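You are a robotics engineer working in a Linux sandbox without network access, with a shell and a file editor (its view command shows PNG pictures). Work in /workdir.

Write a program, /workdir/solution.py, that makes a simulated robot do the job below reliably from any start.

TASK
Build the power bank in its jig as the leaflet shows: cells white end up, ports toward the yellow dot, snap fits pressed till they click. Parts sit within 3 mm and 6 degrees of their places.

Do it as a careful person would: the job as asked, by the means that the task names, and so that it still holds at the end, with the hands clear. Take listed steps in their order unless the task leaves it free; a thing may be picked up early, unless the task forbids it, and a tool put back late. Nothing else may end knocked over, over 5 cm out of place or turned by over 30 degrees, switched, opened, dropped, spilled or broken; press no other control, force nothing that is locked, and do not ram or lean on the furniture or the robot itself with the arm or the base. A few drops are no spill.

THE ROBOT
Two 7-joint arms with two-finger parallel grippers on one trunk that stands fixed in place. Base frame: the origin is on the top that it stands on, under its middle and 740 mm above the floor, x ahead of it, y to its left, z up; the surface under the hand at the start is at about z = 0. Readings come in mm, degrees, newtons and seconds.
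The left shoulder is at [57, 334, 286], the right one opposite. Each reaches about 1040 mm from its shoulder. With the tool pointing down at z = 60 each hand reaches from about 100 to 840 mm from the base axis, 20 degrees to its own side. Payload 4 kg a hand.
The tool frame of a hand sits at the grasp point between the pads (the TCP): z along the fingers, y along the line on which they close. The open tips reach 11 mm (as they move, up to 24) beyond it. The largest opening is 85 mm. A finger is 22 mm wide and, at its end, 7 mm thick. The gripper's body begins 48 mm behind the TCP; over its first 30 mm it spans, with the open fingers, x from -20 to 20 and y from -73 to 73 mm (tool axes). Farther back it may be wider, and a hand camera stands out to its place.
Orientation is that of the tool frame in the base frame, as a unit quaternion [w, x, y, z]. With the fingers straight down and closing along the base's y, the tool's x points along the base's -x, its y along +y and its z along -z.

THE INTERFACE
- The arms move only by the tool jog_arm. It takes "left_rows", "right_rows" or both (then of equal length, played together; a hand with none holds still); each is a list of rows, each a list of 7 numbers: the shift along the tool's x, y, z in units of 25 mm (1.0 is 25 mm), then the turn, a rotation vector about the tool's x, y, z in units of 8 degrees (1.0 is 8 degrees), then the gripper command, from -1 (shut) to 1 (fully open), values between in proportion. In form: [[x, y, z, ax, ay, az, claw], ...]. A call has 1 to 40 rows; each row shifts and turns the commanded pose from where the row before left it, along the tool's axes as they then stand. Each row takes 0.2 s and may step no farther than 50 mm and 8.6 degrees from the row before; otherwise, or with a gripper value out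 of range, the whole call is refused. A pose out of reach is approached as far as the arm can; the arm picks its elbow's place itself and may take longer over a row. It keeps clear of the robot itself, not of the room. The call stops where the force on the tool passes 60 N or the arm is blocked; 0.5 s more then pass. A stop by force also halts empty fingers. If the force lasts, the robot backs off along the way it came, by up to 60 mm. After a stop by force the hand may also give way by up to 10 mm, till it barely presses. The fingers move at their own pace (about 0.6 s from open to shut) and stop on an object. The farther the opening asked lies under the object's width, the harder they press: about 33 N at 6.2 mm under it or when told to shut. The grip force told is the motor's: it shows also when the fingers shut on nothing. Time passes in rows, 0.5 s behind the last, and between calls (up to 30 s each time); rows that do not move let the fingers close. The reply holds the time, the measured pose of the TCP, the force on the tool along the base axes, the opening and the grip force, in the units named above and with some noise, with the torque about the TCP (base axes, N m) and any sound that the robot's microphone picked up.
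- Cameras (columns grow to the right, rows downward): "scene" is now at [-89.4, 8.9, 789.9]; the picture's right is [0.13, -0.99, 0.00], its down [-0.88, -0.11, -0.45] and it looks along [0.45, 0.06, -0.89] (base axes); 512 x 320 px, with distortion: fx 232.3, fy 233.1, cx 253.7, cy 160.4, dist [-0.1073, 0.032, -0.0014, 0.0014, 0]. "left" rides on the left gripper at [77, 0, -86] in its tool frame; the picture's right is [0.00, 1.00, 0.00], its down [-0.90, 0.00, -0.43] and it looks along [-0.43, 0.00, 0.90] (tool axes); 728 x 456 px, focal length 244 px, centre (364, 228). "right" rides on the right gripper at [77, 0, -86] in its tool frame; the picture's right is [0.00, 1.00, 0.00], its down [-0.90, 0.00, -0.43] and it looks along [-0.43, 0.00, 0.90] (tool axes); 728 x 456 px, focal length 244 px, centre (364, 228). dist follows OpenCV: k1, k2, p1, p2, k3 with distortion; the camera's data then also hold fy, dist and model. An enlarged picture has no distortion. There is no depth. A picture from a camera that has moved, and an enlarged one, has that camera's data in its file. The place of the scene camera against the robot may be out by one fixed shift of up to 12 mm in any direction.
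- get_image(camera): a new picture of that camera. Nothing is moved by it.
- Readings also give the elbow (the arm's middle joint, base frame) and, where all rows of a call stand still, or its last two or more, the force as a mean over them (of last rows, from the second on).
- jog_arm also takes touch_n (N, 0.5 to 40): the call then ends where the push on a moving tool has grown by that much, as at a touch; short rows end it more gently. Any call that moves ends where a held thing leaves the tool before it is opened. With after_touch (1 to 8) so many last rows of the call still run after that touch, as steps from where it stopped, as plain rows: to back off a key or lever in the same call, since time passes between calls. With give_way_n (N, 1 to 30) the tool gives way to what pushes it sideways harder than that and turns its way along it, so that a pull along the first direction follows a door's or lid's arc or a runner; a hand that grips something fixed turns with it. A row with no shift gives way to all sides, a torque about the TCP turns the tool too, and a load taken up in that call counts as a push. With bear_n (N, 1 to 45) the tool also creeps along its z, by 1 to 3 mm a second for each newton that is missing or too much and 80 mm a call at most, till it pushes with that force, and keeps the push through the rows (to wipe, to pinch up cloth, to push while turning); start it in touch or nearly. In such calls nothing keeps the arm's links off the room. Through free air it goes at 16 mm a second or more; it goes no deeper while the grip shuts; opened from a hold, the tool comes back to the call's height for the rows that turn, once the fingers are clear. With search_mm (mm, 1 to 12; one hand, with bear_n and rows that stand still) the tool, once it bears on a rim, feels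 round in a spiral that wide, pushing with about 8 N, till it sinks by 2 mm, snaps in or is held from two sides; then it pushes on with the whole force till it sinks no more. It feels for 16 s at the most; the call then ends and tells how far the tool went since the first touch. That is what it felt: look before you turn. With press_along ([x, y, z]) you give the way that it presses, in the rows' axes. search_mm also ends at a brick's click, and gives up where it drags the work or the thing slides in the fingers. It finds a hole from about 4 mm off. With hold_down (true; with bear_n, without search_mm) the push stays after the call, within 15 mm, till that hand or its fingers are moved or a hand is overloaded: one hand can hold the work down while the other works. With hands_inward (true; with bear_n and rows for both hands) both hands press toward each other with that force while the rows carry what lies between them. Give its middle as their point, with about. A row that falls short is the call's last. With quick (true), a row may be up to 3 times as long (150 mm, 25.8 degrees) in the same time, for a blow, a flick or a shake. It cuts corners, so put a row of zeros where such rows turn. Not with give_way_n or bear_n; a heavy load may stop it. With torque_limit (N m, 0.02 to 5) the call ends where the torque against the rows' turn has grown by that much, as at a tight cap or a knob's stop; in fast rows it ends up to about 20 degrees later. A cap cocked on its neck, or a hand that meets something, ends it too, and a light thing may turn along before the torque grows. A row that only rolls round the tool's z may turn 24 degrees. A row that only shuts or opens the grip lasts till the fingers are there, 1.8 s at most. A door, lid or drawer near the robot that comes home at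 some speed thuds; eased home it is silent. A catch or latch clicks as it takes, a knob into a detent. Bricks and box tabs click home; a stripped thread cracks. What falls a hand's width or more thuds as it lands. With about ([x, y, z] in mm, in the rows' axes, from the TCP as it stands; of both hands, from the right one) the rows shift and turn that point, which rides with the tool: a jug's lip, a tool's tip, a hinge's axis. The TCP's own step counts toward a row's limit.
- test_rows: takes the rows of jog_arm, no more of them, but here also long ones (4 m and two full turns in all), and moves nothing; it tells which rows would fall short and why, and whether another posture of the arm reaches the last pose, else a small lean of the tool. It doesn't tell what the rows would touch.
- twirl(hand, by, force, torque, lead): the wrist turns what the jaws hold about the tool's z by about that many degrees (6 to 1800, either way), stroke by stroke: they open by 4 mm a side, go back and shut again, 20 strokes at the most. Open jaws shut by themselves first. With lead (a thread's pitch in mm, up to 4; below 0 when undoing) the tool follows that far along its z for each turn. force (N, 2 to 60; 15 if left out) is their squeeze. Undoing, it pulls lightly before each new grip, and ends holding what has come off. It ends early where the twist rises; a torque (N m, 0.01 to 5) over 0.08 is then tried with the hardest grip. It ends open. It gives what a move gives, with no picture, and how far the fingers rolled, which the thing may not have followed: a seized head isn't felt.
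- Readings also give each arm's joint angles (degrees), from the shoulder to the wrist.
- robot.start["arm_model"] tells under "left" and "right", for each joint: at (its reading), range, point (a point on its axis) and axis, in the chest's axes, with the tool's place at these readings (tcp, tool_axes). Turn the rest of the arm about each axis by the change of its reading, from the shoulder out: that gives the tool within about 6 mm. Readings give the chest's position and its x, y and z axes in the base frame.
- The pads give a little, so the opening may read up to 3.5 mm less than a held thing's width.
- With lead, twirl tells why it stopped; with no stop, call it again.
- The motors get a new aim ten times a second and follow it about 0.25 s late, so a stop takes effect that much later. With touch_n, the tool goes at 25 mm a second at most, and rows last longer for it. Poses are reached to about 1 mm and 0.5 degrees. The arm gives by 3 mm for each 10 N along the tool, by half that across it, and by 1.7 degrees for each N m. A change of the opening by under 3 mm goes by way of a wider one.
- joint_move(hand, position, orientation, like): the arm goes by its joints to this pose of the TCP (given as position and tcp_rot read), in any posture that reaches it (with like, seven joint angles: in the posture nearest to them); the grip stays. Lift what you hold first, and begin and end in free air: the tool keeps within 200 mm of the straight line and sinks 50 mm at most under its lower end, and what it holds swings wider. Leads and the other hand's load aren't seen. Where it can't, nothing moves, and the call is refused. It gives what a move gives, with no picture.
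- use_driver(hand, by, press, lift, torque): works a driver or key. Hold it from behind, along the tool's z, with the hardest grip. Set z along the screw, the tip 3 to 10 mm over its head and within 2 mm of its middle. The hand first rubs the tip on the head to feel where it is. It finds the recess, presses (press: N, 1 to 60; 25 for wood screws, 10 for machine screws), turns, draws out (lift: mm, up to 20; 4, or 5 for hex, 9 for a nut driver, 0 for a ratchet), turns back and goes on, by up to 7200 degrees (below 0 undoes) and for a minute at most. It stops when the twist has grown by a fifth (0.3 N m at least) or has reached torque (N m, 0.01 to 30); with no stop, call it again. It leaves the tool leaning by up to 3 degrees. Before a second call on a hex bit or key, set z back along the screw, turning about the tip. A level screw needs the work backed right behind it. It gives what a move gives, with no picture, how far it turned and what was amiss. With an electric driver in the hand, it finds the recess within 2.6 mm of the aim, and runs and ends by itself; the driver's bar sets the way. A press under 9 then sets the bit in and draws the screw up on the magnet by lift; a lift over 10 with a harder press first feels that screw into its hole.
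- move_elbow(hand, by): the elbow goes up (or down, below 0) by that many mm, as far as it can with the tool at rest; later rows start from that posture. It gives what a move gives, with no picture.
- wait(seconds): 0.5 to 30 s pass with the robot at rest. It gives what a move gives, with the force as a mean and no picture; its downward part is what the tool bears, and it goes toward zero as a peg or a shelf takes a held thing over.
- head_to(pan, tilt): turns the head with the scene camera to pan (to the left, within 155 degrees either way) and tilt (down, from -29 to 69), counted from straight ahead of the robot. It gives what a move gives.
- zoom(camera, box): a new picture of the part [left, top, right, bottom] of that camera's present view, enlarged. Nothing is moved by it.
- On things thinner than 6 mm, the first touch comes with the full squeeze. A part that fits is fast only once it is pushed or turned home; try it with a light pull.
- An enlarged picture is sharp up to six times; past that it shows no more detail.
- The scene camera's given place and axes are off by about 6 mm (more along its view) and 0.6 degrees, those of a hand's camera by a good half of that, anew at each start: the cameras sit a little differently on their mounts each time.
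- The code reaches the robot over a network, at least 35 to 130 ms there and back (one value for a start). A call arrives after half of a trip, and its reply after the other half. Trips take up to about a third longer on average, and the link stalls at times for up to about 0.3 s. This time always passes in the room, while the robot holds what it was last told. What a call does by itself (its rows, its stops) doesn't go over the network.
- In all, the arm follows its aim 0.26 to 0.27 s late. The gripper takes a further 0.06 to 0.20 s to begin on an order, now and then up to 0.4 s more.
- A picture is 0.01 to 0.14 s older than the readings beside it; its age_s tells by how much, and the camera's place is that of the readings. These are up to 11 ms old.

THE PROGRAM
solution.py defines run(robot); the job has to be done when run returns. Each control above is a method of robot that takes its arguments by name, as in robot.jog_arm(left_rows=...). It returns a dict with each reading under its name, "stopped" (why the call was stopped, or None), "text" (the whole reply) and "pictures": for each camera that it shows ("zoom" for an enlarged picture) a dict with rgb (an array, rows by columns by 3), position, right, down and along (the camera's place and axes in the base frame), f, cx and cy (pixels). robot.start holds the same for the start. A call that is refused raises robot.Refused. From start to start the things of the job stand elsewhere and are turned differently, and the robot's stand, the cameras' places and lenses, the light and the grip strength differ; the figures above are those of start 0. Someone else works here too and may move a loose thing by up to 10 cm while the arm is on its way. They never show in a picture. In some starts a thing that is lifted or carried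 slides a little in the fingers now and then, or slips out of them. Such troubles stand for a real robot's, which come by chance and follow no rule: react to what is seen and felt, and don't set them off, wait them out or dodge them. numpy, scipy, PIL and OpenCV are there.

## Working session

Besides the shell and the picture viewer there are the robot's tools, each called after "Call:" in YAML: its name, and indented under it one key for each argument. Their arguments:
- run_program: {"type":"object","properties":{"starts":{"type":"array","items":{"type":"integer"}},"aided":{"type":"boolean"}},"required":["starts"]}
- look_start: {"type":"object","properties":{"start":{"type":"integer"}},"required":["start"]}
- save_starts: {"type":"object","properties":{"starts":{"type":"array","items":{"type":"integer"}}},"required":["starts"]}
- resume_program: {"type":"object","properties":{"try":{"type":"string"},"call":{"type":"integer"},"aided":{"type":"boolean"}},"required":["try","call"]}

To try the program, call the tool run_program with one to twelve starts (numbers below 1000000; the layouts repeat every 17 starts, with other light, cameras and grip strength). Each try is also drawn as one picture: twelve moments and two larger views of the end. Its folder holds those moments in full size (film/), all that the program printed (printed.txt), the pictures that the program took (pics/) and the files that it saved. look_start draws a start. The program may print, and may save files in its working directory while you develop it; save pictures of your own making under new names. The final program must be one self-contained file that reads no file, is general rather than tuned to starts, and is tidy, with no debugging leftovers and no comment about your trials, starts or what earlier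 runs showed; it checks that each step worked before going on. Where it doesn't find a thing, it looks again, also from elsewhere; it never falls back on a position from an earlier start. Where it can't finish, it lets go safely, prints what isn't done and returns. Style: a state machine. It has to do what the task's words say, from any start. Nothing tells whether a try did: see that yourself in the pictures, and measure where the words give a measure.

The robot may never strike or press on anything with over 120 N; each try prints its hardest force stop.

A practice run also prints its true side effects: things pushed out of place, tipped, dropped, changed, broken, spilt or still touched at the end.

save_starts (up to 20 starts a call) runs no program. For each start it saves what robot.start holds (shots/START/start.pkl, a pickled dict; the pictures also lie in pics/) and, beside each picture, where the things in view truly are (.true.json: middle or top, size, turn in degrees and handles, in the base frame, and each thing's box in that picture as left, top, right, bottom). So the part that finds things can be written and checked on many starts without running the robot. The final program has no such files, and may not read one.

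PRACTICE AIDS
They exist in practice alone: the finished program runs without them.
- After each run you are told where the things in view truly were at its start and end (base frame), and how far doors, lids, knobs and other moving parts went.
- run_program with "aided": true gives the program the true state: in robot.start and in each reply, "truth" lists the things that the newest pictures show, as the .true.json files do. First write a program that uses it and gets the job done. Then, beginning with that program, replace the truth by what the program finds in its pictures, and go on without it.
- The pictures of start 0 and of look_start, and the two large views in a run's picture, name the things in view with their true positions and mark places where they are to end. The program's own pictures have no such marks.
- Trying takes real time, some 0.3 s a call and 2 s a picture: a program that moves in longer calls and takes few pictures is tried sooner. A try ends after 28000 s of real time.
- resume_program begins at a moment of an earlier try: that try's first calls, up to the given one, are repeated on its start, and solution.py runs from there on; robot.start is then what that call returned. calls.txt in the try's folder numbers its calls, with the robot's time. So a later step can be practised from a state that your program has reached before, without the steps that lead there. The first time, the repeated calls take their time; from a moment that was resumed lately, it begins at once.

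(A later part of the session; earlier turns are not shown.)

View /workdir/runs/018_start34/film.png

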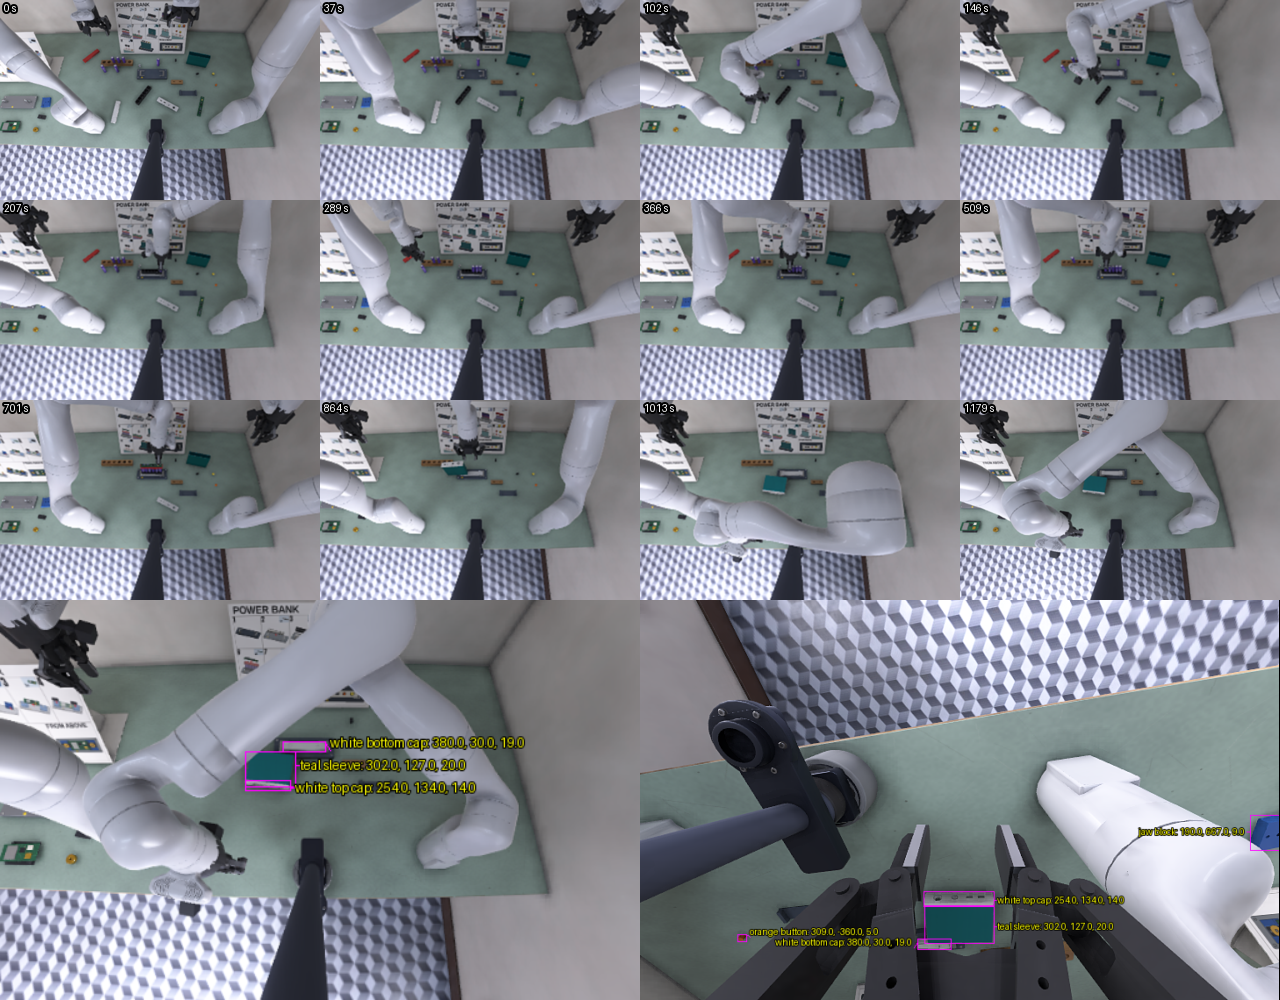

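```bash
cd /workdir; ls runs/018_start34; wc -l runs/018_*/log.txt; head -150 runs/018_start34/log.txt | cut -c1-190
```

```text
calls.txt
data.pkl
film
film.png
log.txt
pics
printed.txt
solution.py
   935 runs/018_start34/log.txt
  1156 runs/018_start43/log.txt
  2091 total
SURVEY bottom cap@0 t=0 real=0 cpu=1
     view 0
     view 1
     #1 8.8 l jog_a n=18  [340.1 468.7 364.1] w 85.2 F [ 0.3 -0.4 -0.9]  
     view 2
     #4 14.2 r jog_a n=16  [ 339.7 -404.8  364.1] w 84.9 F [ 0.1 -0.9  0.1]  
     view 3
     #7 18.5 l jog_a n=11  [340.7 167.3 364. ] w 85.2 F [0.  0.1 0.2]  
     view 4
     #10 21.3 l jog_a n=5  [380.8 102.  240. ] w 85.2 F [ 0.  -0.2 -0.3]  
     view 5
     #13 26.0 l jog_a n=14  [381.2  30.9 139.2] w 85.2 F [-0.5 -0.7  0.5]  
     view 6
     #16 30.4 l jog_a n=13  [381.5 -19.  141.1] w 85.2 F [-0.2  0.3  0.8]  
     view 7
     #19 35.0 l jog_a n=14  [381.3  31.8 140.6] w 85.2 F [-0.7 -0.8  0.1]  
     view 8
     #22 37.4 l jog_a n=3  [381.4  31.4 251.6] w 85.2 F [ 0.  -0.4  0.1]  
     #23 41.4 l jog_a n=16  [339.4 468.5 363.3] w 85.2 F [-0.5  1.1  0.8]  
     #24 44.4 r jog_a n=11  [ 339.5 -103.8  363.6] w 84.9 F [-0.3  0.3  1. ]  
     view 9
     #27 47.4 r jog_a n=5  [381.  -37.  239.3] w 84.9 F [0.8 0.7 0.6]  
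     view 10
     #30 52.0 r jog_a n=14  [381.5  32.9 140.1] w 84.9 F [ 0.2 -0.5  0.5]  
     view 11
     #33 56.4 r jog_a n=13  [381.1  82.6 140.3] w 84.9 F [ 0.1 -0.2 -0.2]  
     view 12
     #36 61.1 r jog_a n=14  [381.2  32.4 140.6] w 84.9 F [-0.5  0.8 -0.1]  
     view 13
     #39 63.5 r jog_a n=3  [381.6  32.9 251.7] w 84.9 F [0.6 0.3 0.2]  
     #40 67.3 r jog_a n=16  [ 340.  -404.9  363.6] w 84.9 F [ 0.7  0.9 -0.4]  
   calibrate [380.18  30.05   0.  ] 89.9058960944661 [array([ 0.33, -0.9 ,  1.65,  0.09, -0.16,  0.34]), array([-1.7 , -1.01, -1.3 , -0.18, -0.12, -0.12])] (4, 0.20821843630420186) 9.4s
   update 2.1s  
      + cell rack [459.5 260.7  11. ] yaw 88.5 tilt 0.0 lvl 0.0 s 0.59
      + cell [461.8 269.9  33. ] yaw 0.0 tilt 0.0 lvl 0.0 s 0.77
      + cell [404.3 328.2  33. ] yaw 0.0 tilt 0.0 lvl 0.0 s 0.91
      + red cell holder [523.5 441.2   9.2] yaw 136.5 tilt 0.0 lvl 0.0 s 0.99 
   update 3.1s  
      + sleeve [ 460.5 -252.    46. ] yaw 76.5 tilt 0.0 lvl 0.0 s 0.87
      + charge board [ 174.4 -252.     6.5] yaw 163.5 tilt 0.0 lvl 0.0 s 0.70
      + board rest [ 255.7 -181.     6. ] yaw 88.5 tilt 0.0 lvl 0.0 s 0.62
      + torch lens [ 386.8 -353.5    4.5] yaw 0.0 tilt 0.0 lvl 0.0 s 0.92
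      + button [ 309.3 -359.9    4.5] yaw 0.0 tilt 0.0 lvl 0.0 s 0.90
      + dust stopper [ 383.6 -251.6    7. ] yaw 108.0 tilt 0.0 lvl 0.0 s 0.87
      + dust stopper [ 253. -234.    7.] yaw 4.0 tilt 0.0 lvl 0.0 s 0.54 
   update 5.7s  
      + cell rack [461.  254.7  11. ] yaw 90.0 tilt 0.0 lvl 0.0 s 0.74
      + cell [450.1  -6.9  33. ] yaw 0.0 tilt 0.0 lvl 0.0 s 0.88
      + cell [404.1 248.4  33. ] yaw 0.0 tilt 0.0 lvl 0.0 s 0.91
      + cell [462.7 207.8  33. ] yaw 0.0 tilt 0.0 lvl 0.0 s 0.79
      + cell [462.  241.4  33. ] yaw 0.0 tilt 0.0 lvl 0.0 s 0.65
      + black cell holder [237.6  76.5  12.5] yaw 145.5 tilt 0.0 lvl 0.0 s 0.94
      + bottom cap [137.8 230.9   7. ] yaw 172.5 tilt 0.0 lvl 0.0 s 0.97
      + top cap [186.6 -54.5   5. ] yaw -121.5 tilt 0.0 lvl 0.0 s 0.54
      + torch reflector [442.  110.4   5.5] yaw 0.0 tilt 0.0 lvl 0.0 s 0.89 
      - cell rack [459.5 260.7  11. ] yaw 88.5 tilt 0.0 lvl 0.0 s 0.59
   update 4.8s  
      + charge board [ 174.2 -252.7    6.5] yaw 163.5 tilt 0.0 lvl 0.0 s 0.87
      + top cap [183.6 -63.1   5. ] yaw 60.0 tilt 0.0 lvl 0.0 s 0.98
      + stopper stand [ 325.6 -123.4    5. ] yaw 90.0 tilt 0.0 lvl 0.0 s 0.92
      + board rest [ 254.2 -184.2    6. ] yaw 90.0 tilt 0.0 lvl 0.0 s 0.87
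      + dust stopper [ 482.4 -120.8    7. ] yaw -4.0 tilt 0.0 lvl 0.0 s 0.75
      + dust stopper [ 383.7 -251.2    7. ] yaw 104.0 tilt 0.0 lvl 0.0 s 0.75 
      - charge board [ 174.4 -252.     6.5] yaw 163.5 tilt 0.0 lvl 0.0 s 0.70
      - board rest [ 255.7 -181.     6. ] yaw 88.5 tilt 0.0 lvl 0.0 s 0.62
      - dust stopper [ 383.6 -251.6    7. ] yaw 108.0 tilt 0.0 lvl 0.0 s 0.70
      - dust stopper [ 253. -234.    7.] yaw 4.0 tilt 0.0 lvl 0.0 s 0.54
      - top cap [186.6 -54.5   5. ] yaw -121.5 tilt 0.0 lvl 0.0 s 0.54
CHOOSE bottom cap@0 t=67 real=105 cpu=34
     #42 102.2 r jog_a n=30  [161.3 182.9 128.9] w 40.2 F [ 0.3  0.6 -0.3]  
   grasp right bottom cap [137.8 230.9   7. ] yaw 172.5 tilt 0.0 lvl 0.0 s 0.97 tool [167.59 226.98  25.29] yaw -188 lean -0 open 40 w 28.0 detours 0 cost 40
EXAMINE bottom cap@0 t=102 real=133 cpu=35
     view 14
   update 0.2s   
     #45 104.9 r jog_a n=3  [166.7 226.8  78.4] w 40.2 F [ 0.6 -0.3 -0.3]  
     view 15
   measure case 5 bottom cap [137.8 230.9   7. ] yaw 172.5 tilt 0.0 lvl 0.0 s 0.97 -> bottom cap [138.4 229.5   7. ] yaw 172.3 tilt 0.0 lvl 0.0 s 0.89 2.1s
   grasp right bottom cap [138.4 229.5   7. ] yaw 172.3 tilt 0.0 lvl 0.0 s 0.89 tool [168.09 225.53  25.29] yaw -188 lean -0 open 40 w 28.0 detours 0 cost -21
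TAKE bottom cap@0 t=106 real=142 cpu=38
     #48 109.1 r jog_a n=1  [167.9 225.6  78.9] w 40.2 F [ 2.1  1.1 -0.1]  
     #49 110.1 r jog_a n=2  [167.4 224.7  45.8] w 40.2 F [0.  0.  0.5]  
     #50 111.0 r joint n=0  [167.9 224.9  44.5] w 40.2 F [-0.1  0.4  0.1]  
     #51 113.0 r jog_a n=7 {'touch_n': 5} [168.7 225.2  25. ] w 40.2 F [-0.8  0.1  0.4]  
     #52 114.2 r jog_a n=2  [168.7 225.2  25.2] w 27.5 F [-0.4 -0.3  0.7]  
     #53 115.4 r jog_a n=3  [168.  225.1  49.5] w 27.5 F [ 0.3 -0.3 -1.3]  
CARRY bottom cap@0 t=115 real=151 cpu=38
     #55 120.6 r jog_a n=22  [380.4  60.6  58.2] w 27.5 F [ 0.2  0.8 -0.1]  
     view 16
   held case 6 bottom cap moved [-0.07  0.07  0.68] [-0.   -0.3   0.23] support 0.99 n 205 1.2s
   goal [380.18  30.05  12.  ] tool z 37.68
INSERT bottom cap@0 t=122 real=163 cpu=39
     #58 123.8 r jog_a n=1  [380.1  60.3  45.9] w 27.5 F [ 0.8 -0.8 -1. ]  
     #59 125.6 r jog_a n=8 {'touch_n': 3} [380.4  61.2  41.6] w 27.5 F [-0.9  0.1  0.4]  stopped in row 6 (right hand): the force on the tool changed by as much as was asked; the commanded p
     #60 127.8 r jog_a n=8 {'bear_n': 7, 'give_way_n': 1} [380.4  61.2  38.3] w 27.5 F [-0.8 -1.1  8. ]  
     #61 129.4 r jog_a n=2  [380.2  61.3  38.4] w 37.0 F [0.1 0.7 0. ]  
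     #62 130.5 r jog_a n=2  [380.3  59.8  53.9] w 37.0 F [ 0.   0.1 -0.1]  
PRESS bottom cap@0 t=130 real=172 cpu=39
     #63 131.9 r jog_a n=2  [380.1  60.   53.9] w 0.1 F [0.  0.5 0.1]  
     #64 132.9 r jog_a n=2  [380.4  29.1  48.5] w 0.1 F [ 0.3 -0.1 -0.6]  
     #65 133.7 r joint n=0  [379.9  30.3  52.1] w 0.1 F [-0.1 -1.  -1.1]  
     #66 135.5 r jog_a n=7 {'touch_n': 2} [380.6  29.4  47.1] w 0.1 F [ 0.2 -0.7  0.8]  stopped in row 6 (right hand): the force on the tool changed by as much as was asked; the commanded po
     #67 137.3 r jog_a n=6 {'bear_n': 24, 'give_way_n': 1} [380.3  29.4  45.4] w 0.1 F [-1.5 -1.5 22.2] HEARD snap 
     #68 138.1 r jog_a n=1  [379.9  29.   45.7] w 0.1 F [3.6 2.8 8. ]  
   press home z 45.80 ['snap']
ADVANCE bottom cap@0 t=138 real=181 cpu=39
CHOOSE black cell holder@0 t=138 real=181 cpu=39
     #70 143.0 r jog_a n=15  [262.1 111.  127.9] w 34.7 F [0.  0.7 0.3]  
   PRINT CHOOSE: the right arm fell short by 12 mm and 1 degrees
     #71 144.2 r jog_a n=3  [262.2 111.4 158. ] w 34.7 F [ 0.5  0.3 -0.3]  
CHOOSE black cell holder@0 t=144 real=187 cpu=41
     #73 147.0 r jog_a n=3  [263.2 114.  139.1] w 34.7 F [ 1.   0.  -0.4]  
   grasp right black cell holder [237.6  76.5  12.5] yaw 145.5 tilt 0.0 lvl 0.0 s 0.94 tool [237.59  76.52  33.11] yaw -35 lean -0 open 35 w 22.9 detours 0 cost -12
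EXAMINE black cell holder@0 t=147 real=191 cpu=42
     view 17
   update 0.3s   
     #76 149.7 r jog_a n=3  [238.9  77.   89.3] w 34.7 F [ 0.  -0.6  0.3]  
     view 18
   measure case 8 black cell holder [237.6  76.5  12.5] yaw 145.5 tilt 0.0 lvl 0.0 s 0.94 -> black cell holder [235.9  76.8  12.5] yaw 145.5 tilt 0.0 lvl 0.0 s 0.91 2.4s
   grasp right black cell holder [235.9  76.8  12.5] yaw 145.5 tilt 0.0 lvl 0.0 s 0.91 tool [235.95  76.77  33.11] yaw -34 lean -0 open 35 w 22.9 detours 0 cost -50
TAKE black cell holder@0 t=151 real=200 cpu=45
     #79 154.2 r jog_a n=1  [237.4  77.3  88.8] w 34.7 F [-0.5 -0.6  0.1]  
     #80 155.2 r jog_a n=2  [236.1  77.4  55.6] w 34.7 F [-0.8  0.6  0.2]  
     #81 157.4 r jog_a n=8 {'touch_n': 5} [236.4  77.6  32.5] w 34.7 F [ 0.2 -0.2  0.4]  
     #82 158.8 r jog_a n=2  [236.5  77.6  32.7] w 22.7 F [ 0.2 -0.4  0.5]  
     #83 160.2 r jog_a n=4  [236.3  77.4  56.9] w 22.7 F [ 0.2  0.1 -0.1]  
CARRY black cell holder@0 t=160 real=209 cpu=45
     #85 164.2 r jog_a n=16  [380.8  31.4  73.1] w 22.7 F [-0.2  0.4 -0.9]  
     view 19
   held case 9 black cell holder moved [ 0.38  0.14 -0.01] [-0.   -0.52  0.  ] support 0.92 n 398 1.9s
   goal [380.18  30.05  22.2 ] tool z 54.69
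INSERT black cell holder@0 t=165 real=219 cpu=47
     #88 168.1 r jog_a n=1  [380.8  30.5  61.6] w 22.7 F [ 0.8 -0.4  0.2]  
     #89 168.9 r joint n=0  [379.7  29.6  61.8] w 22.7 F [ 0.4 -0.2 -0.5]  
     #90 171.1 r jog_a n=7 {'touch_n': 3} [380.   30.2  55.1] w 22.7 F [-0.5  0.9 -2.5] HEARD snap stopped in row 7 (right hand): the force on the tool changed by as much as was asked; the c
     #91 172.5 r jog_a n=2  [380.1  30.   55.9] w 31.1 F [ 0.6  0.3 -0.4]  
     #92 173.5 r jog_a n=2  [379.5  29.9  78.7] w 31.1 F [-0.5 -0.3  0.8]  
PRESS black cell holder@0 t=174 real=227 cpu=47
     #93 174.9 r jog_a n=2  [379.7  29.1  78.9] w 7.7 F [1.1 0.1 0.5]  
     #94 175.7 r jog_a n=1  [379.8  30.2  78.1] w 7.7 F [-1.   1.   0.3]  
     #95 177.8 r jog_a n=7 {'touch_n': 2} [380.5  29.5  71.3] w 7.7 F [-0.2 -1.4  0.5]  stopped in row 7 (right hand): the force on the tool changed by as much as was asked; the commanded po
     #96 179.6 r jog_a n=6 {'bear_n': 18, 'give_way_n': 1} [380.2  29.4  71.2] w 7.7 F [-0.9 -0.8 16.3]  
     #97 180.4 r jog_a n=1  [379.4  27.6  71.6] w 7.9 F [2.4 1.1 3.5]  
   press home z 71.53 ['snap']
ADVANCE black cell holder@0 t=180 real=232 cpu=47
CHOOSE cell@-51 t=180 real=232 cpu=47
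     #99 184.0 r jog_a n=8  [490.5 -26.3 170.8] w 30.7 F [ 0.1  0.1 -0.2]  
   grasp right cell [450.1  -6.9  33. ] yaw 0.0 tilt 0.0 lvl 0.0 s 0.88 tool [450.14  -6.93  66.33] yaw -112 lean -0 open 30 w 18.3 detours 0 cost -14
EXAMINE cell@-51 t=184 real=238 cpu=49
     view 20
   update 0.5s   
```

```bash
cd /workdir; sed -n '150,400p' runs/018_start34/log.txt | grep -v "^     view\|update 0\.[0-9]s *$" | sed 's/stopped in row \([0-9]*\) ([a-z]* hand): the force on the tool changed.*/TOUCH \1/; s/jog_a/j/; s/  */ /g' | cut -c1-170
```

```text
 #102 186.9 r j n=3 [448.9 -8.4 121.2] w 30.7 F [ 0. -0.3 1.2] 
 #103 188.0 r joint n=0 [450.3 -6.7 130.6] w 30.7 F [ 0.3 0.6 -0.5] 
 measure case 11 cell [450.1 -6.9 33. ] yaw 0.0 tilt 0.0 lvl 0.0 s 0.88 -> cell [450.4 -7.4 33. ] yaw 0.0 tilt 0.0 lvl 0.0 s 0.92 0.9s
 grasp right cell [450.4 -7.4 33. ] yaw 0.0 tilt 0.0 lvl 0.0 s 0.92 tool [450.4 -7.37 66.33] yaw -112 lean -0 open 30 w 18.3 detours 0 cost -57
TAKE cell@-51 t=189 real=247 cpu=50
 #106 191.2 r j n=1 [450.2 -7.8 130.2] w 30.7 F [-0.4 0.3 -0.1] 
 #107 192.2 r j n=2 [450.3 -7.1 97.2] w 30.7 F [-0.2 -0.2 1. ] 
 #108 195.0 r j n=11 {'touch_n': 5} [450.6 -7.4 66.6] w 30.7 F [-0.1 0.8 0.4] 
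 #109 196.4 r j n=2 [450.7 -7.5 66.7] w 18.0 F [ 1. -0.2 -0.4] 
 #110 197.8 r j n=4 [450.7 -6.7 90.9] w 18.0 F [0.3 0.1 0.4] 
CARRY cell@-51 t=198 real=256 cpu=50
 #112 199.7 r j n=6 [380.1 -20.4 128.3] w 18.0 F [ 0. 0.2 -1.4] 
 held case 12 cell moved [ 0.04 -0.01 -0.5 ] [-0. -0.59 0. ] support 0.90 n 140 0.5s
 goal [380.1 -20.95 27. ] tool z 93.10
INSERT cell@-51 t=201 real=263 cpu=51
 #115 202.3 r j n=1 [380.2 -20.7 116.6] w 18.0 F [-0.6 0.1 -0.4] 
 #116 206.8 r j n=19 {'touch_n': 3} [380.4 -20.6 93.6] w 18.0 F [ 0.2 -0.2 1. ] TOUCH 19
 #117 208.0 r j n=2 [380.4 -20.6 93.5] w 26.9 F [ 0.6 -0.4 0. ] 
 #118 209.8 r j n=6 [380.3 -20.8 157.4] w 26.9 F [0. 0. 0.4] 
INSPECT cell@-51 t=210 real=275 cpu=51
ADVANCE cell@-51 t=211 real=277 cpu=51
CHOOSE cell@-31 t=211 real=277 cpu=51
 #122 215.5 r j n=12 [448.8 247.7 181.4] w 30.1 F [-0.6 0.1 -0.1] 
 grasp right cell [404.1 248.4 33. ] yaw 0.0 tilt 0.0 lvl 0.0 s 0.91 tool [404.09 248.38 66.34] yaw -90 lean -0 open 30 w 18.3 detours 0 cost 1
EXAMINE cell@-31 t=216 real=283 cpu=53
 #125 218.5 r j n=3 [404. 247.5 131.3] w 30.1 F [ 0.1 0.3 -0.5] 
 measure case 14 cell [404.1 248.4 33. ] yaw 0.0 tilt 0.0 lvl 0.0 s 0.91 -> cell [403.9 247.8 33. ] yaw 0.0 tilt 0.0 lvl 0.0 s 0.90 0.8s
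 grasp right cell [403.9 247.8 33. ] yaw 0.0 tilt 0.0 lvl 0.0 s 0.90 tool [403.91 247.78 66.34] yaw -90 lean -0 open 30 w 18.3 detours 0 cost -39
TAKE cell@-31 t=220 real=290 cpu=54
 #128 221.6 r j n=1 [403.7 247.7 130.1] w 30.1 F [ 0.3 -0.4 0.2] 
 #129 222.6 r j n=2 [403.6 247.4 97.3] w 30.1 F [-0.4 0.4 1.1] 
 #130 225.4 r j n=11 {'touch_n': 5} [404.3 247.5 65.9] w 30.1 F [-0.2 -0.1 0.2] 
 #131 226.8 r j n=2 [404.3 247.5 66.1] w 17.8 F [-0.2 -0.3 0.5] 
 #132 228.2 r j n=4 [404.2 247.7 91.3] w 17.8 F [ 0.6 -0.7 -0.7] 
CARRY cell@-31 t=228 real=299 cpu=54
 #134 232.1 r j n=14 [378.9 -1.5 128.6] w 17.8 F [ 1. -0.4 -0.1] 
 held case 15 cell moved [ 0.23 0.04 -0.06] [ 0. -0.46 -0. ] support 0.89 n 137 0.5s
 goal [380.13 -0.55 27. ] tool z 92.84
INSERT cell@-31 t=233 real=307 cpu=55
 #137 234.6 r j n=1 [379.5 -1.7 117.1] w 17.8 F [-0.7 -0.6 -0.1] 
 #138 235.4 r joint n=0 [379.6 -1.7 115.6] w 17.8 F [-0.7 -0.1 -0.8] 
 #139 239.9 r j n=19 {'touch_n': 3} [380.1 -1.2 93.4] w 17.8 F [ 0.4 -0.2 -0.4] TOUCH 19
 #140 241.3 r j n=2 [380.1 -1.2 93.3] w 27.6 F [ 0.3 -0.3 0. ] 
 #141 243.2 r j n=6 [379.6 -1.2 157.8] w 27.6 F [-0.4 -0.3 -0.1] 
INSPECT cell@-31 t=243 real=319 cpu=55
ADVANCE cell@-31 t=244 real=321 cpu=55
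CHOOSE cell@-10 t=244 real=321 cpu=55
 #145 248.1 r j n=10 [503.7 190.6 180.8] w 30.8 F [ 0.6 -0.4 -0.4] 
 grasp right cell [462.7 207.8 33. ] yaw 0.0 tilt 0.0 lvl 0.0 s 0.79 tool [462.68 207.82 66.33] yaw -112 lean -0 open 30 w 18.3 detours 0 cost 7
EXAMINE cell@-10 t=248 real=326 cpu=56
 + cell [458.9 237.7 33. ] yaw 0.0 tilt 0.0 lvl 0.0 s 0.80 
 - cell [462. 241.4 33. ] yaw 0.0 tilt 0.0 lvl 0.0 s 0.65
 #148 251.3 r j n=3 [462.2 207.2 130.1] w 30.8 F [ 0.4 0.8 -0.1] 
 measure case 17 cell [462.7 207.8 33. ] yaw 0.0 tilt 0.0 lvl 0.0 s 0.79 -> cell [460.3 205.9 37.1] yaw 0.0 tilt 0.0 lvl 4.1 s 0.90 0.6s
 measure case 18 cell [458.9 237.7 33. ] yaw 0.0 tilt 0.0 lvl 0.0 s 0.80 -> cell [460.2 238.8 36.6] yaw 0.0 tilt 0.0 lvl 3.6 s 0.77 0.4s
 grasp right cell [460.3 205.9 37.1] yaw 0.0 tilt 0.0 lvl 4.1 s 0.90 tool [460.28 205.88 70.39] yaw -112 lean -0 open 30 w 18.3 detours 0 cost -39
TAKE cell@-10 t=252 real=334 cpu=58
 #151 254.5 r j n=1 [460.3 206.1 134.9] w 30.8 F [ 0.5 0.2 -0.1] 
 #152 255.6 r j n=2 [460.6 205.4 101.1] w 30.8 F [-0.6 -0.5 0. ] 
 #153 258.4 r j n=11 {'touch_n': 5} [460.6 205.5 70.9] w 30.8 F [0. 0.7 0.5] 
 #154 259.9 r j n=2 [460.6 205.6 71.1] w 18.5 F [-0.5 -0.4 0.4] 
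 #155 261.2 r j n=4 [460.6 206. 95.2] w 18.5 F [-0.4 0.4 -1.6] 
CARRY cell@-10 t=261 real=342 cpu=58
 #157 264.5 r j n=12 [379.8 19.8 128.2] w 18.5 F [0.3 0.8 0. ] 
 held case 19 cell moved [-0.01 -0.33 -0.53] [-0. -0.44 0. ] support 0.88 n 147 0.6s
 goal [380.16 19.85 27. ] tool z 93.31
INSERT cell@-10 t=266 real=351 cpu=59
 #160 267.1 r j n=1 [380.3 19.7 115.8] w 18.5 F [ 0.2 -0.3 -0.4] 
 #161 271.6 r j n=19 {'touch_n': 3} [380.7 19.8 94.2] w 18.5 F [-0.6 -0.3 0.7] TOUCH 19
 #162 272.8 r j n=2 [380.7 19.8 94.1] w 26.9 F [ 0.2 -0.4 -0.7] 
 #163 274.6 r j n=6 [380. 19.8 158.6] w 26.9 F [ 0.3 0.1 -0.2] 
INSPECT cell@-10 t=275 real=362 cpu=59
ADVANCE cell@-10 t=276 real=364 cpu=60
CHOOSE cell@10 t=276 real=364 cpu=60
 #167 281.0 r j n=18 [ 340.4 -403.7 364.7] w 32.1 F [-0.9 0. -0.3] 
 #169 285.8 l j n=17 [387.5 284.1 181.2] w 30.4 F [ 0. 0.4 -0.2] 
 grasp left cell [404.3 328.2 33. ] yaw 0.0 tilt 0.0 lvl 0.0 s 0.91 tool [404.31 328.19 66.33] yaw -202 lean -0 open 30 w 18.3 detours 0 cost 18
EXAMINE cell@10 t=286 real=373 cpu=60
 #172 288.7 l j n=3 [404.9 326.4 131.2] w 30.4 F [-0.5 -0.3 -0.1] 
 measure case 21 cell [404.3 328.2 33. ] yaw 0.0 tilt 0.0 lvl 0.0 s 0.91 -> cell [404.1 328.2 33. ] yaw 0.0 tilt 0.0 lvl 0.0 s 0.81 0.7s
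 grasp left cell [404.1 328.2 33. ] yaw 0.0 tilt 0.0 lvl 0.0 s 0.81 tool [404.14 328.21 66.33] yaw -202 lean -0 open 30 w 18.3 detours 0 cost -40
TAKE cell@10 t=290 real=380 cpu=62
 #175 291.6 l j n=1 [404.9 326.1 131.4] w 30.4 F [ 0.1 -0.3 0.2] 
 #176 292.8 l j n=2 [404. 325.6 98.3] w 30.4 F [1.1 0.1 0.1] 
 #177 293.7 l joint n=0 [404. 328.2 97.2] w 30.4 F [ 0.8 -0.3 -0.2] 
 #178 296.5 l j n=11 {'touch_n': 5} [403.7 328.4 66.3] w 30.4 F [ 0. 0.7 -0.3] 
 #179 297.7 l j n=2 [403.8 328.3 66.6] w 17.9 F [0.3 0.4 0.5] 
 #180 299.1 l j n=4 [404.1 328.1 90.5] w 17.9 F [ 0. 0.7 -0.3] 
CARRY cell@10 t=299 real=390 cpu=62
 #182 303.0 l j n=15 [379.7 40.2 126.2] w 17.9 F [-0.8 0. -0.3] 
 held case 22 cell moved [1.76 0.31 0.13] [0. 3.71 0. ] support 0.91 n 141 0.8s
 goal [380.2 40.25 27. ] tool z 93.51
INSERT cell@10 t=304 real=399 cpu=63
 #185 305.8 l j n=1 [380.4 40.6 115.5] w 17.9 F [ 0.2 -1.3 0.4] 
 #186 306.8 l joint n=0 [380.7 40.7 116.1] w 17.9 F [ 0.4 1.1 -0.5] 
 #187 308.4 l j n=19 {'touch_n': 3} [380.8 40.9 113.4] w 17.9 F [0.1 0.4 0.2] TOUCH 5
 #188 311.8 l j n=14 {'bear_n': 7, 'give_way_n': 1} [380.8 41. 113.2] w 17.9 F [-0.5 -0.8 8.4] 
 PRINT INSERT: the cell stops 19.7 mm short of its seat
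 #189 313.0 l j n=3 [380.9 41.7 139.9] w 17.9 F [ 0.1 -0.5 -0.6] 
CARRY cell@10 t=313 real=412 cpu=63
 #191 314.7 l j n=5 [379.4 41.3 124.6] w 17.9 F [0.2 0.1 0. ] 
 #192 315.6 l joint n=0 [380.7 41.3 128.3] w 17.9 F [ 0.4 0.1 -0.9] 
 held case 23 cell moved [ 1.92 -0.02 -1.19] [0. 3.36 0. ] support 0.88 n 142 0.5s
 goal [380.2 40.25 27. ] tool z 92.48
INSERT cell@10 t=317 real=419 cpu=64
 #195 318.2 l j n=1 [380.5 42. 115.7] w 17.9 F [-1.2 0.2 -1.1] 
 #196 319.6 l j n=19 {'touch_n': 3} [380.6 42.1 113.5] w 17.9 F [0.3 0.9 0.3] TOUCH 4
 #197 323.1 l j n=14 {'bear_n': 7, 'give_way_n': 1} [380.5 42. 113.3] w 17.9 F [ 0.6 -1.7 6.3] 
 #198 339.9 l j n=6 {'bear_n': 8, 'search_mm': 3} [378.9 38.3 112.8] w 17.9 F [ 1.1 -0.8 4.6] 
 PRINT INSERT: the cell stops 20.3 mm short of its seat
 #199 341.1 l j n=3 [377.5 39.7 139.8] w 17.9 F [-0.5 0.2 -0.3] 
CARRY cell@10 t=341 real=458 cpu=64
 #201 342.8 l j n=5 [379.9 43.9 123.2] w 17.9 F [ 0.2 0.5 -0.5] 
 #202 343.7 l joint n=0 [380.4 42.8 127.7] w 17.9 F [0.9 0.4 0.4] 
 held case 24 cell moved [-0.41 -0.02 -0.24] [-0. -0.33 -0. ] support 0.78 n 141 0.8s
 goal [380.2 40.25 27. ] tool z 92.21
INSERT cell@10 t=345 real=467 cpu=64
 #205 346.5 l j n=1 [380.9 42.3 114.9] w 17.9 F [ 0.6 -0.8 -0.5] 
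 #206 348.0 l j n=19 {'touch_n': 3} [380.6 42. 113.2] w 17.9 F [ 0. 0.3 -0.8] TOUCH 4
 #207 351.4 l j n=14 {'bear_n': 7, 'give_way_n': 1} [380.8 41.8 113.1] w 17.9 F [0.7 0.1 5.9] 
 #208 365.6 l j n=6 {'bear_n': 8, 'search_mm': 3} [381.1 39.8 93.5] w 17.9 F [-0.4 -0.5 -0.5] stopped in row 6 (left hand): it sank and bears again, or is held from two s
 #209 366.8 l j n=2 [381.2 39.8 93.4] w 26.8 F [ 1.4 -0.5 -0.1] 
 #210 368.6 l j n=6 [380.8 40.3 157.1] w 26.8 F [ 0.2 -0.5 -0.1] 
INSPECT cell@10 t=369 real=506 cpu=65
ADVANCE cell@10 t=370 real=509 cpu=65
CHOOSE cell@31 t=370 real=509 cpu=65
 #214 373.0 l j n=9 [418.3 222.3 183.7] w 29.7 F [-0.1 -0.9 -0.4] 
 grasp left cell [460.2 238.8 36.6] yaw 0.0 tilt 0.0 lvl 3.6 s 0.80 tool [460.24 238.77 69.91] yaw -248 lean -0 open 30 w 18.3 detours 0 cost -3
EXAMINE cell@31 t=373 real=512 cpu=65
 #217 375.7 l j n=3 [460.5 238.7 134. ] w 29.7 F [ 0.2 -0.4 -0.2] 
 measure case 26 cell [460.2 238.8 36.6] yaw 0.0 tilt 0.0 lvl 3.6 s 0.80 -> cell [460.3 237.7 37.5] yaw 0.0 tilt 0.0 lvl 4.5 s 0.80 0.7s
 measure case 27 cell [461.8 269.9 33. ] yaw 0.0 tilt 0.0 lvl 0.0 s 0.77 -> cell [460.2 270.7 37.4] yaw 0.0 tilt 0.0 lvl 4.4 s 0.78 0.5s
 grasp left cell [460.3 237.7 37.5] yaw 0.0 tilt 0.0 lvl 4.5 s 0.80 tool [460.26 237.71 70.86] yaw -248 lean -0 open 30 w 18.3 detours 0 cost -43
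TAKE cell@31 t=377 real=520 cpu=67
 #220 379.2 l j n=1 [460.2 237.7 135.2] w 29.7 F [-0.2 0.1 0.5] 
 #221 380.2 l j n=2 [459.8 238.4 101.7] w 29.7 F [0.4 0.8 0.8] 
 #222 383.0 l j n=11 {'touch_n': 5} [459.6 237.6 70.7] w 29.7 F [-0.3 0.7 0.3] 
 #223 384.4 l j n=2 [459.7 237.6 70.9] w 18.1 F [0.9 0.3 0.6] 
 #224 385.8 l j n=4 [459.6 237.8 94.8] w 18.1 F [-0.6 0. 0.2] 
CARRY cell@31 t=386 real=529 cpu=67
 #226 389.1 l j n=12 [378.7 61.8 127.8] w 18.1 F [ 0.1 0.5 -0.8] 
 held case 28 cell moved [ 3.95 0.15 -2.13] [0. 5.88 0. ] support 0.87 n 141 0.9s
 goal [380.23 60.65 27. ] tool z 91.37
INSERT cell@31 t=390 real=538 cpu=68
 #229 392.2 l j n=1 [380.9 64. 114.7] w 18.1 F [-0.3 -1.2 -0.3] 
 #230 393.3 l j n=19 {'touch_n': 3} [380.3 64. 114.1] w 18.1 F [0.5 0.3 0.5] TOUCH 3
 #231 396.9 l j n=15 {'bear_n': 7, 'give_way_n': 1} [380.2 64.1 113.9] w 18.1 F [ 0.9 -0.5 8.9] 
 PRINT INSERT: the cell stops 22.5 mm short of its seat
 #232 398.1 l j n=3 [379.7 65. 140.5] w 18.1 F [-0.5 -0.7 -0.1] 
CARRY cell@31 t=398 real=552 cpu=69
 #234 399.8 l j n=5 [380.2 63.6 122.1] w 18.1 F [-0.4 0.4 0.2] 
 #235 400.7 l joint n=0 [380.6 63.6 126.4] w 18.1 F [ 0.6 0.9 -1. ] 
 held case 29 cell moved [-0.3 0.21 0.18] [ 0. -0.08 0. ] support 0.79 n 143 0.9s
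 goal [380.23 60.65 27. ] tool z 91.53
INSERT cell@31 t=402 real=560 cpu=70
 #238 403.6 l j n=1 [380.6 63.4 113.9] w 18.1 F [-1. 0.7 -0.6] 
 #239 404.8 l j n=19 {'touch_n': 3} [380.6 63.2 113.8] w 18.1 F [ 0.5 -0.3 1.2] TOUCH 3
 #240 408.2 l j n=14 {'bear_n': 7, 'give_way_n': 1} [380.5 63.3 113.6] w 18.1 F [ 0.4 -1.1 7.1] 
 #241 425.1 l j n=6 {'bear_n': 8, 'search_mm': 3} [382.8 60.4 113.6] w 18.1 F [0.2 2.2 7.9] 
 PRINT INSERT: the cell stops 22.1 mm short of its seat
 #242 426.3 l j n=3 [381. 60.7 140.5] w 18.1 F [-0.5 0.4 -0.6] 
CARRY cell@31 t=426 real=610 cpu=70
 #244 428.0 l j n=5 [379.3 63.7 122.8] w 18.1 F [ 0. -0.4 -0.2] 
 #245 428.9 l joint n=0 [380.9 63.7 126.2] w 18.1 F [-0.2 0.4 -1.5] 
 held case 30 cell moved [-0.56 -0.01 -0.27] [-0. -0. -0.] support 0.74 n 142 1.0s
 goal [380.23 60.65 27. ] tool z 91.20
INSERT cell@31 t=430 real=619 cpu=71
 #248 431.9 l j n=1 [380.9 62.8 114.3] w 18.1 F [-0.1 -0.6 -0.1] 
 #249 433.2 l j n=19 {'touch_n': 3} [381.2 62.7 113.8] w 18.1 F [-0.5 -0.1 1.1] TOUCH 3
 #250 436.8 l j n=15 {'bear_n': 7, 'give_way_n': 1} [380.5 62.8 113.6] w 18.1 F [ 0.3 -0.4 6.7] 
 #251 448.8 l j n=6 {'bear_n': 8, 'search_mm': 3} [380.4 58.1 93.9] w 18.1 F [0.1 0.4 0.7] stopped in row 6 (left hand): it sank and bears again, or is held from two side
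 PRINT INSERT: the cell stops 2.7 mm short of its seat
 #252 450.0 l j n=3 [380.2 57.4 124.1] w 18.1 F [-0.3 0. 0.7] 
CARRY cell@31 t=450 real=659 cpu=71
 #255 455.4 l j n=15 [540.4 301.9 98.3] w 18.1 F [-0.7 -0.9 -0.3] 
 held case 31 cell moved [-8.03 -0.02 8.06] [-0. -1.91 -0. ] support 0.90 n 150 0.6s
 goal [540. 300. 0.] tool z 71.74
SET_DOWN cell@31 t=456 real=672 cpu=73
 #258 458.1 l j n=1 [543.2 294.9 75.3] w 18.1 F [-0.8 -1. -0.6] 
 #259 461.0 l j n=9 {'touch_n': 2} [542.9 293.9 66.8] w 18.1 F [ 0.4 -0.1 -0.6] TOUCH 9
 #260 462.2 l j n=2 [542.9 293.9 66.8] w 26.8 F [-0.3 0. 0.8] 
 #261 463.8 l j n=5 [543.6 292. 111.4] w 26.8 F [ 0. -0.4 0. ] 
CHOOSE cell@31 t=464 real=681 cpu=73
 #263 467.0 l j n=10 [523.2 257.8 180.4] w 30.0 F [ 0.7 -0.3 -0.2] 
 grasp left cell [540. 300. 33.] yaw 0.0 tilt 0.0 lvl 0.0 s 0.80 tool [540. 300. 66.33] yaw -202 lean -0 open 30 w 18.3 detours 0 cost -13
EXAMINE cell@31 t=467 real=685 cpu=74
 #266 469.7 l j n=3 [540.1 298.8 129.4] w 30.0 F [ 0.5 0.4 -1.5] 
 measure case 33 cell [540. 300. 33.] yaw 0.0 tilt 0.0 lvl 0.0 s 0.80 -> cell [541.4 296.6 33. ] yaw 0.0 tilt 0.0 lvl 0.0 s 0.87 0.8s
 grasp left cell [541.4 296.6 33. ] yaw 0.0 tilt 0.0 lvl 0.0 s 0.87 tool [541.44 296.57 66.33] yaw -202 lean -0 open 30 w 18.3 detours 0 cost -46
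TAKE cell@31 t=471 real=693 cpu=75
 #269 472.6 l j n=1 [542. 296. 130.] w 30.0 F [-0.1 0.7 -0.4] 
 #270 473.7 l j n=2 [541.8 296.5 96.2] w 30.0 F [-0.2 0.4 -0.1] 
 #271 474.5 l joint n=0 [541.9 296.4 96.9] w 30.0 F [0.6 0.2 0.2] 
 #272 477.4 l j n=11 {'touch_n': 5} [540.8 296.7 66.1] w 30.0 F [-0.2 0.8 0.5] 
 #273 478.6 l j n=2 [542.2 296.5 66.8] w 18.1 F [1. 0.3 0.8] 
 #274 480.0 l j n=4 [541.6 296.5 90.8] w 18.1 F [-0.6 1.2 -0.4] 
CARRY cell@31 t=480 real=703 cpu=75
 #276 483.9 l j n=15 [379.9 61.4 128.2] w 18.1 F [ 0.5 -0.3 -0.5] 
 held case 34 cell moved [ 2.11 0.02 -0.93] [-0. 6.61 -0. ] support 0.87 n 140 0.6s
 goal [380.23 60.65 27. ] tool z 92.31
INSERT cell@31 t=485 real=712 cpu=76
 #279 486.5 l j n=1 [379.6 63. 114.9] w 18.1 F [-0.2 0.8 -0.4] 
 #280 487.3 l joint n=0 [380.6 61.5 116. ] w 18.1 F [ 0.2 1.2 -1. ] 
 #281 488.7 l j n=19 {'touch_n': 3} [380.8 61.4 113.8] w 18.1 F [-0.4 0.4 -0.3] TOUCH 4
 #282 492.1 l j n=14 {'bear_n': 7, 'give_way_n': 1} [380.6 61.5 113.6] w 18.1 F [ 0.3 -0.4 5.9] 
 #283 508.9 l j n=6 {'bear_n': 8, 'search_mm': 3} [380.1 58.5 113. ] w 18.0 F [ 1.1 -0.8 6.2] 
 PRINT INSERT: the cell stops 20.7 mm short of its seat
 #284 510.1 l j n=3 [378.6 59.1 139.6] w 18.0 F [ 0.3 0.3 -0.3] 
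CARRY cell@31 t=510 real=763 cpu=76
 #286 511.8 l j n=5 [377.8 62.9 122.3] w 18.0 F [-0.2 -0.5 -1.4] 
 #287 512.7 l joint n=0 [380.1 62. 127.5] w 18.0 F [-0.3 -0.9 -0.5] 
 held case 35 cell moved [-0.55 0.06 -0.07] [-0. -0.14 -0. ] support 0.82 n 139 0.8s
 goal [380.23 60.65 27. ] tool z 92.18
INSERT cell@31 t=514 real=771 cpu=77
 #290 515.5 l j n=1 [380.5 61.5 114.7] w 18.0 F [ 0.6 0.2 -0.3] 
 #291 516.8 l j n=19 {'touch_n': 3} [380.6 61.1 113.2] w 18.0 F [ 0.2 -0.1 0.3] TOUCH 4
 #292 520.2 l j n=14 {'bear_n': 7, 'give_way_n': 1} [380.5 61.2 113. ] w 18.0 F [ 0.3 -0.6 7.9] 
 #293 529.4 l j n=6 {'bear_n': 8, 'search_mm': 3} [379.7 57.6 93.7] w 18.0 F [-0.8 -0.4 0.6] stopped in row 6 (left hand): it sank and bears again, or is held from two si
```

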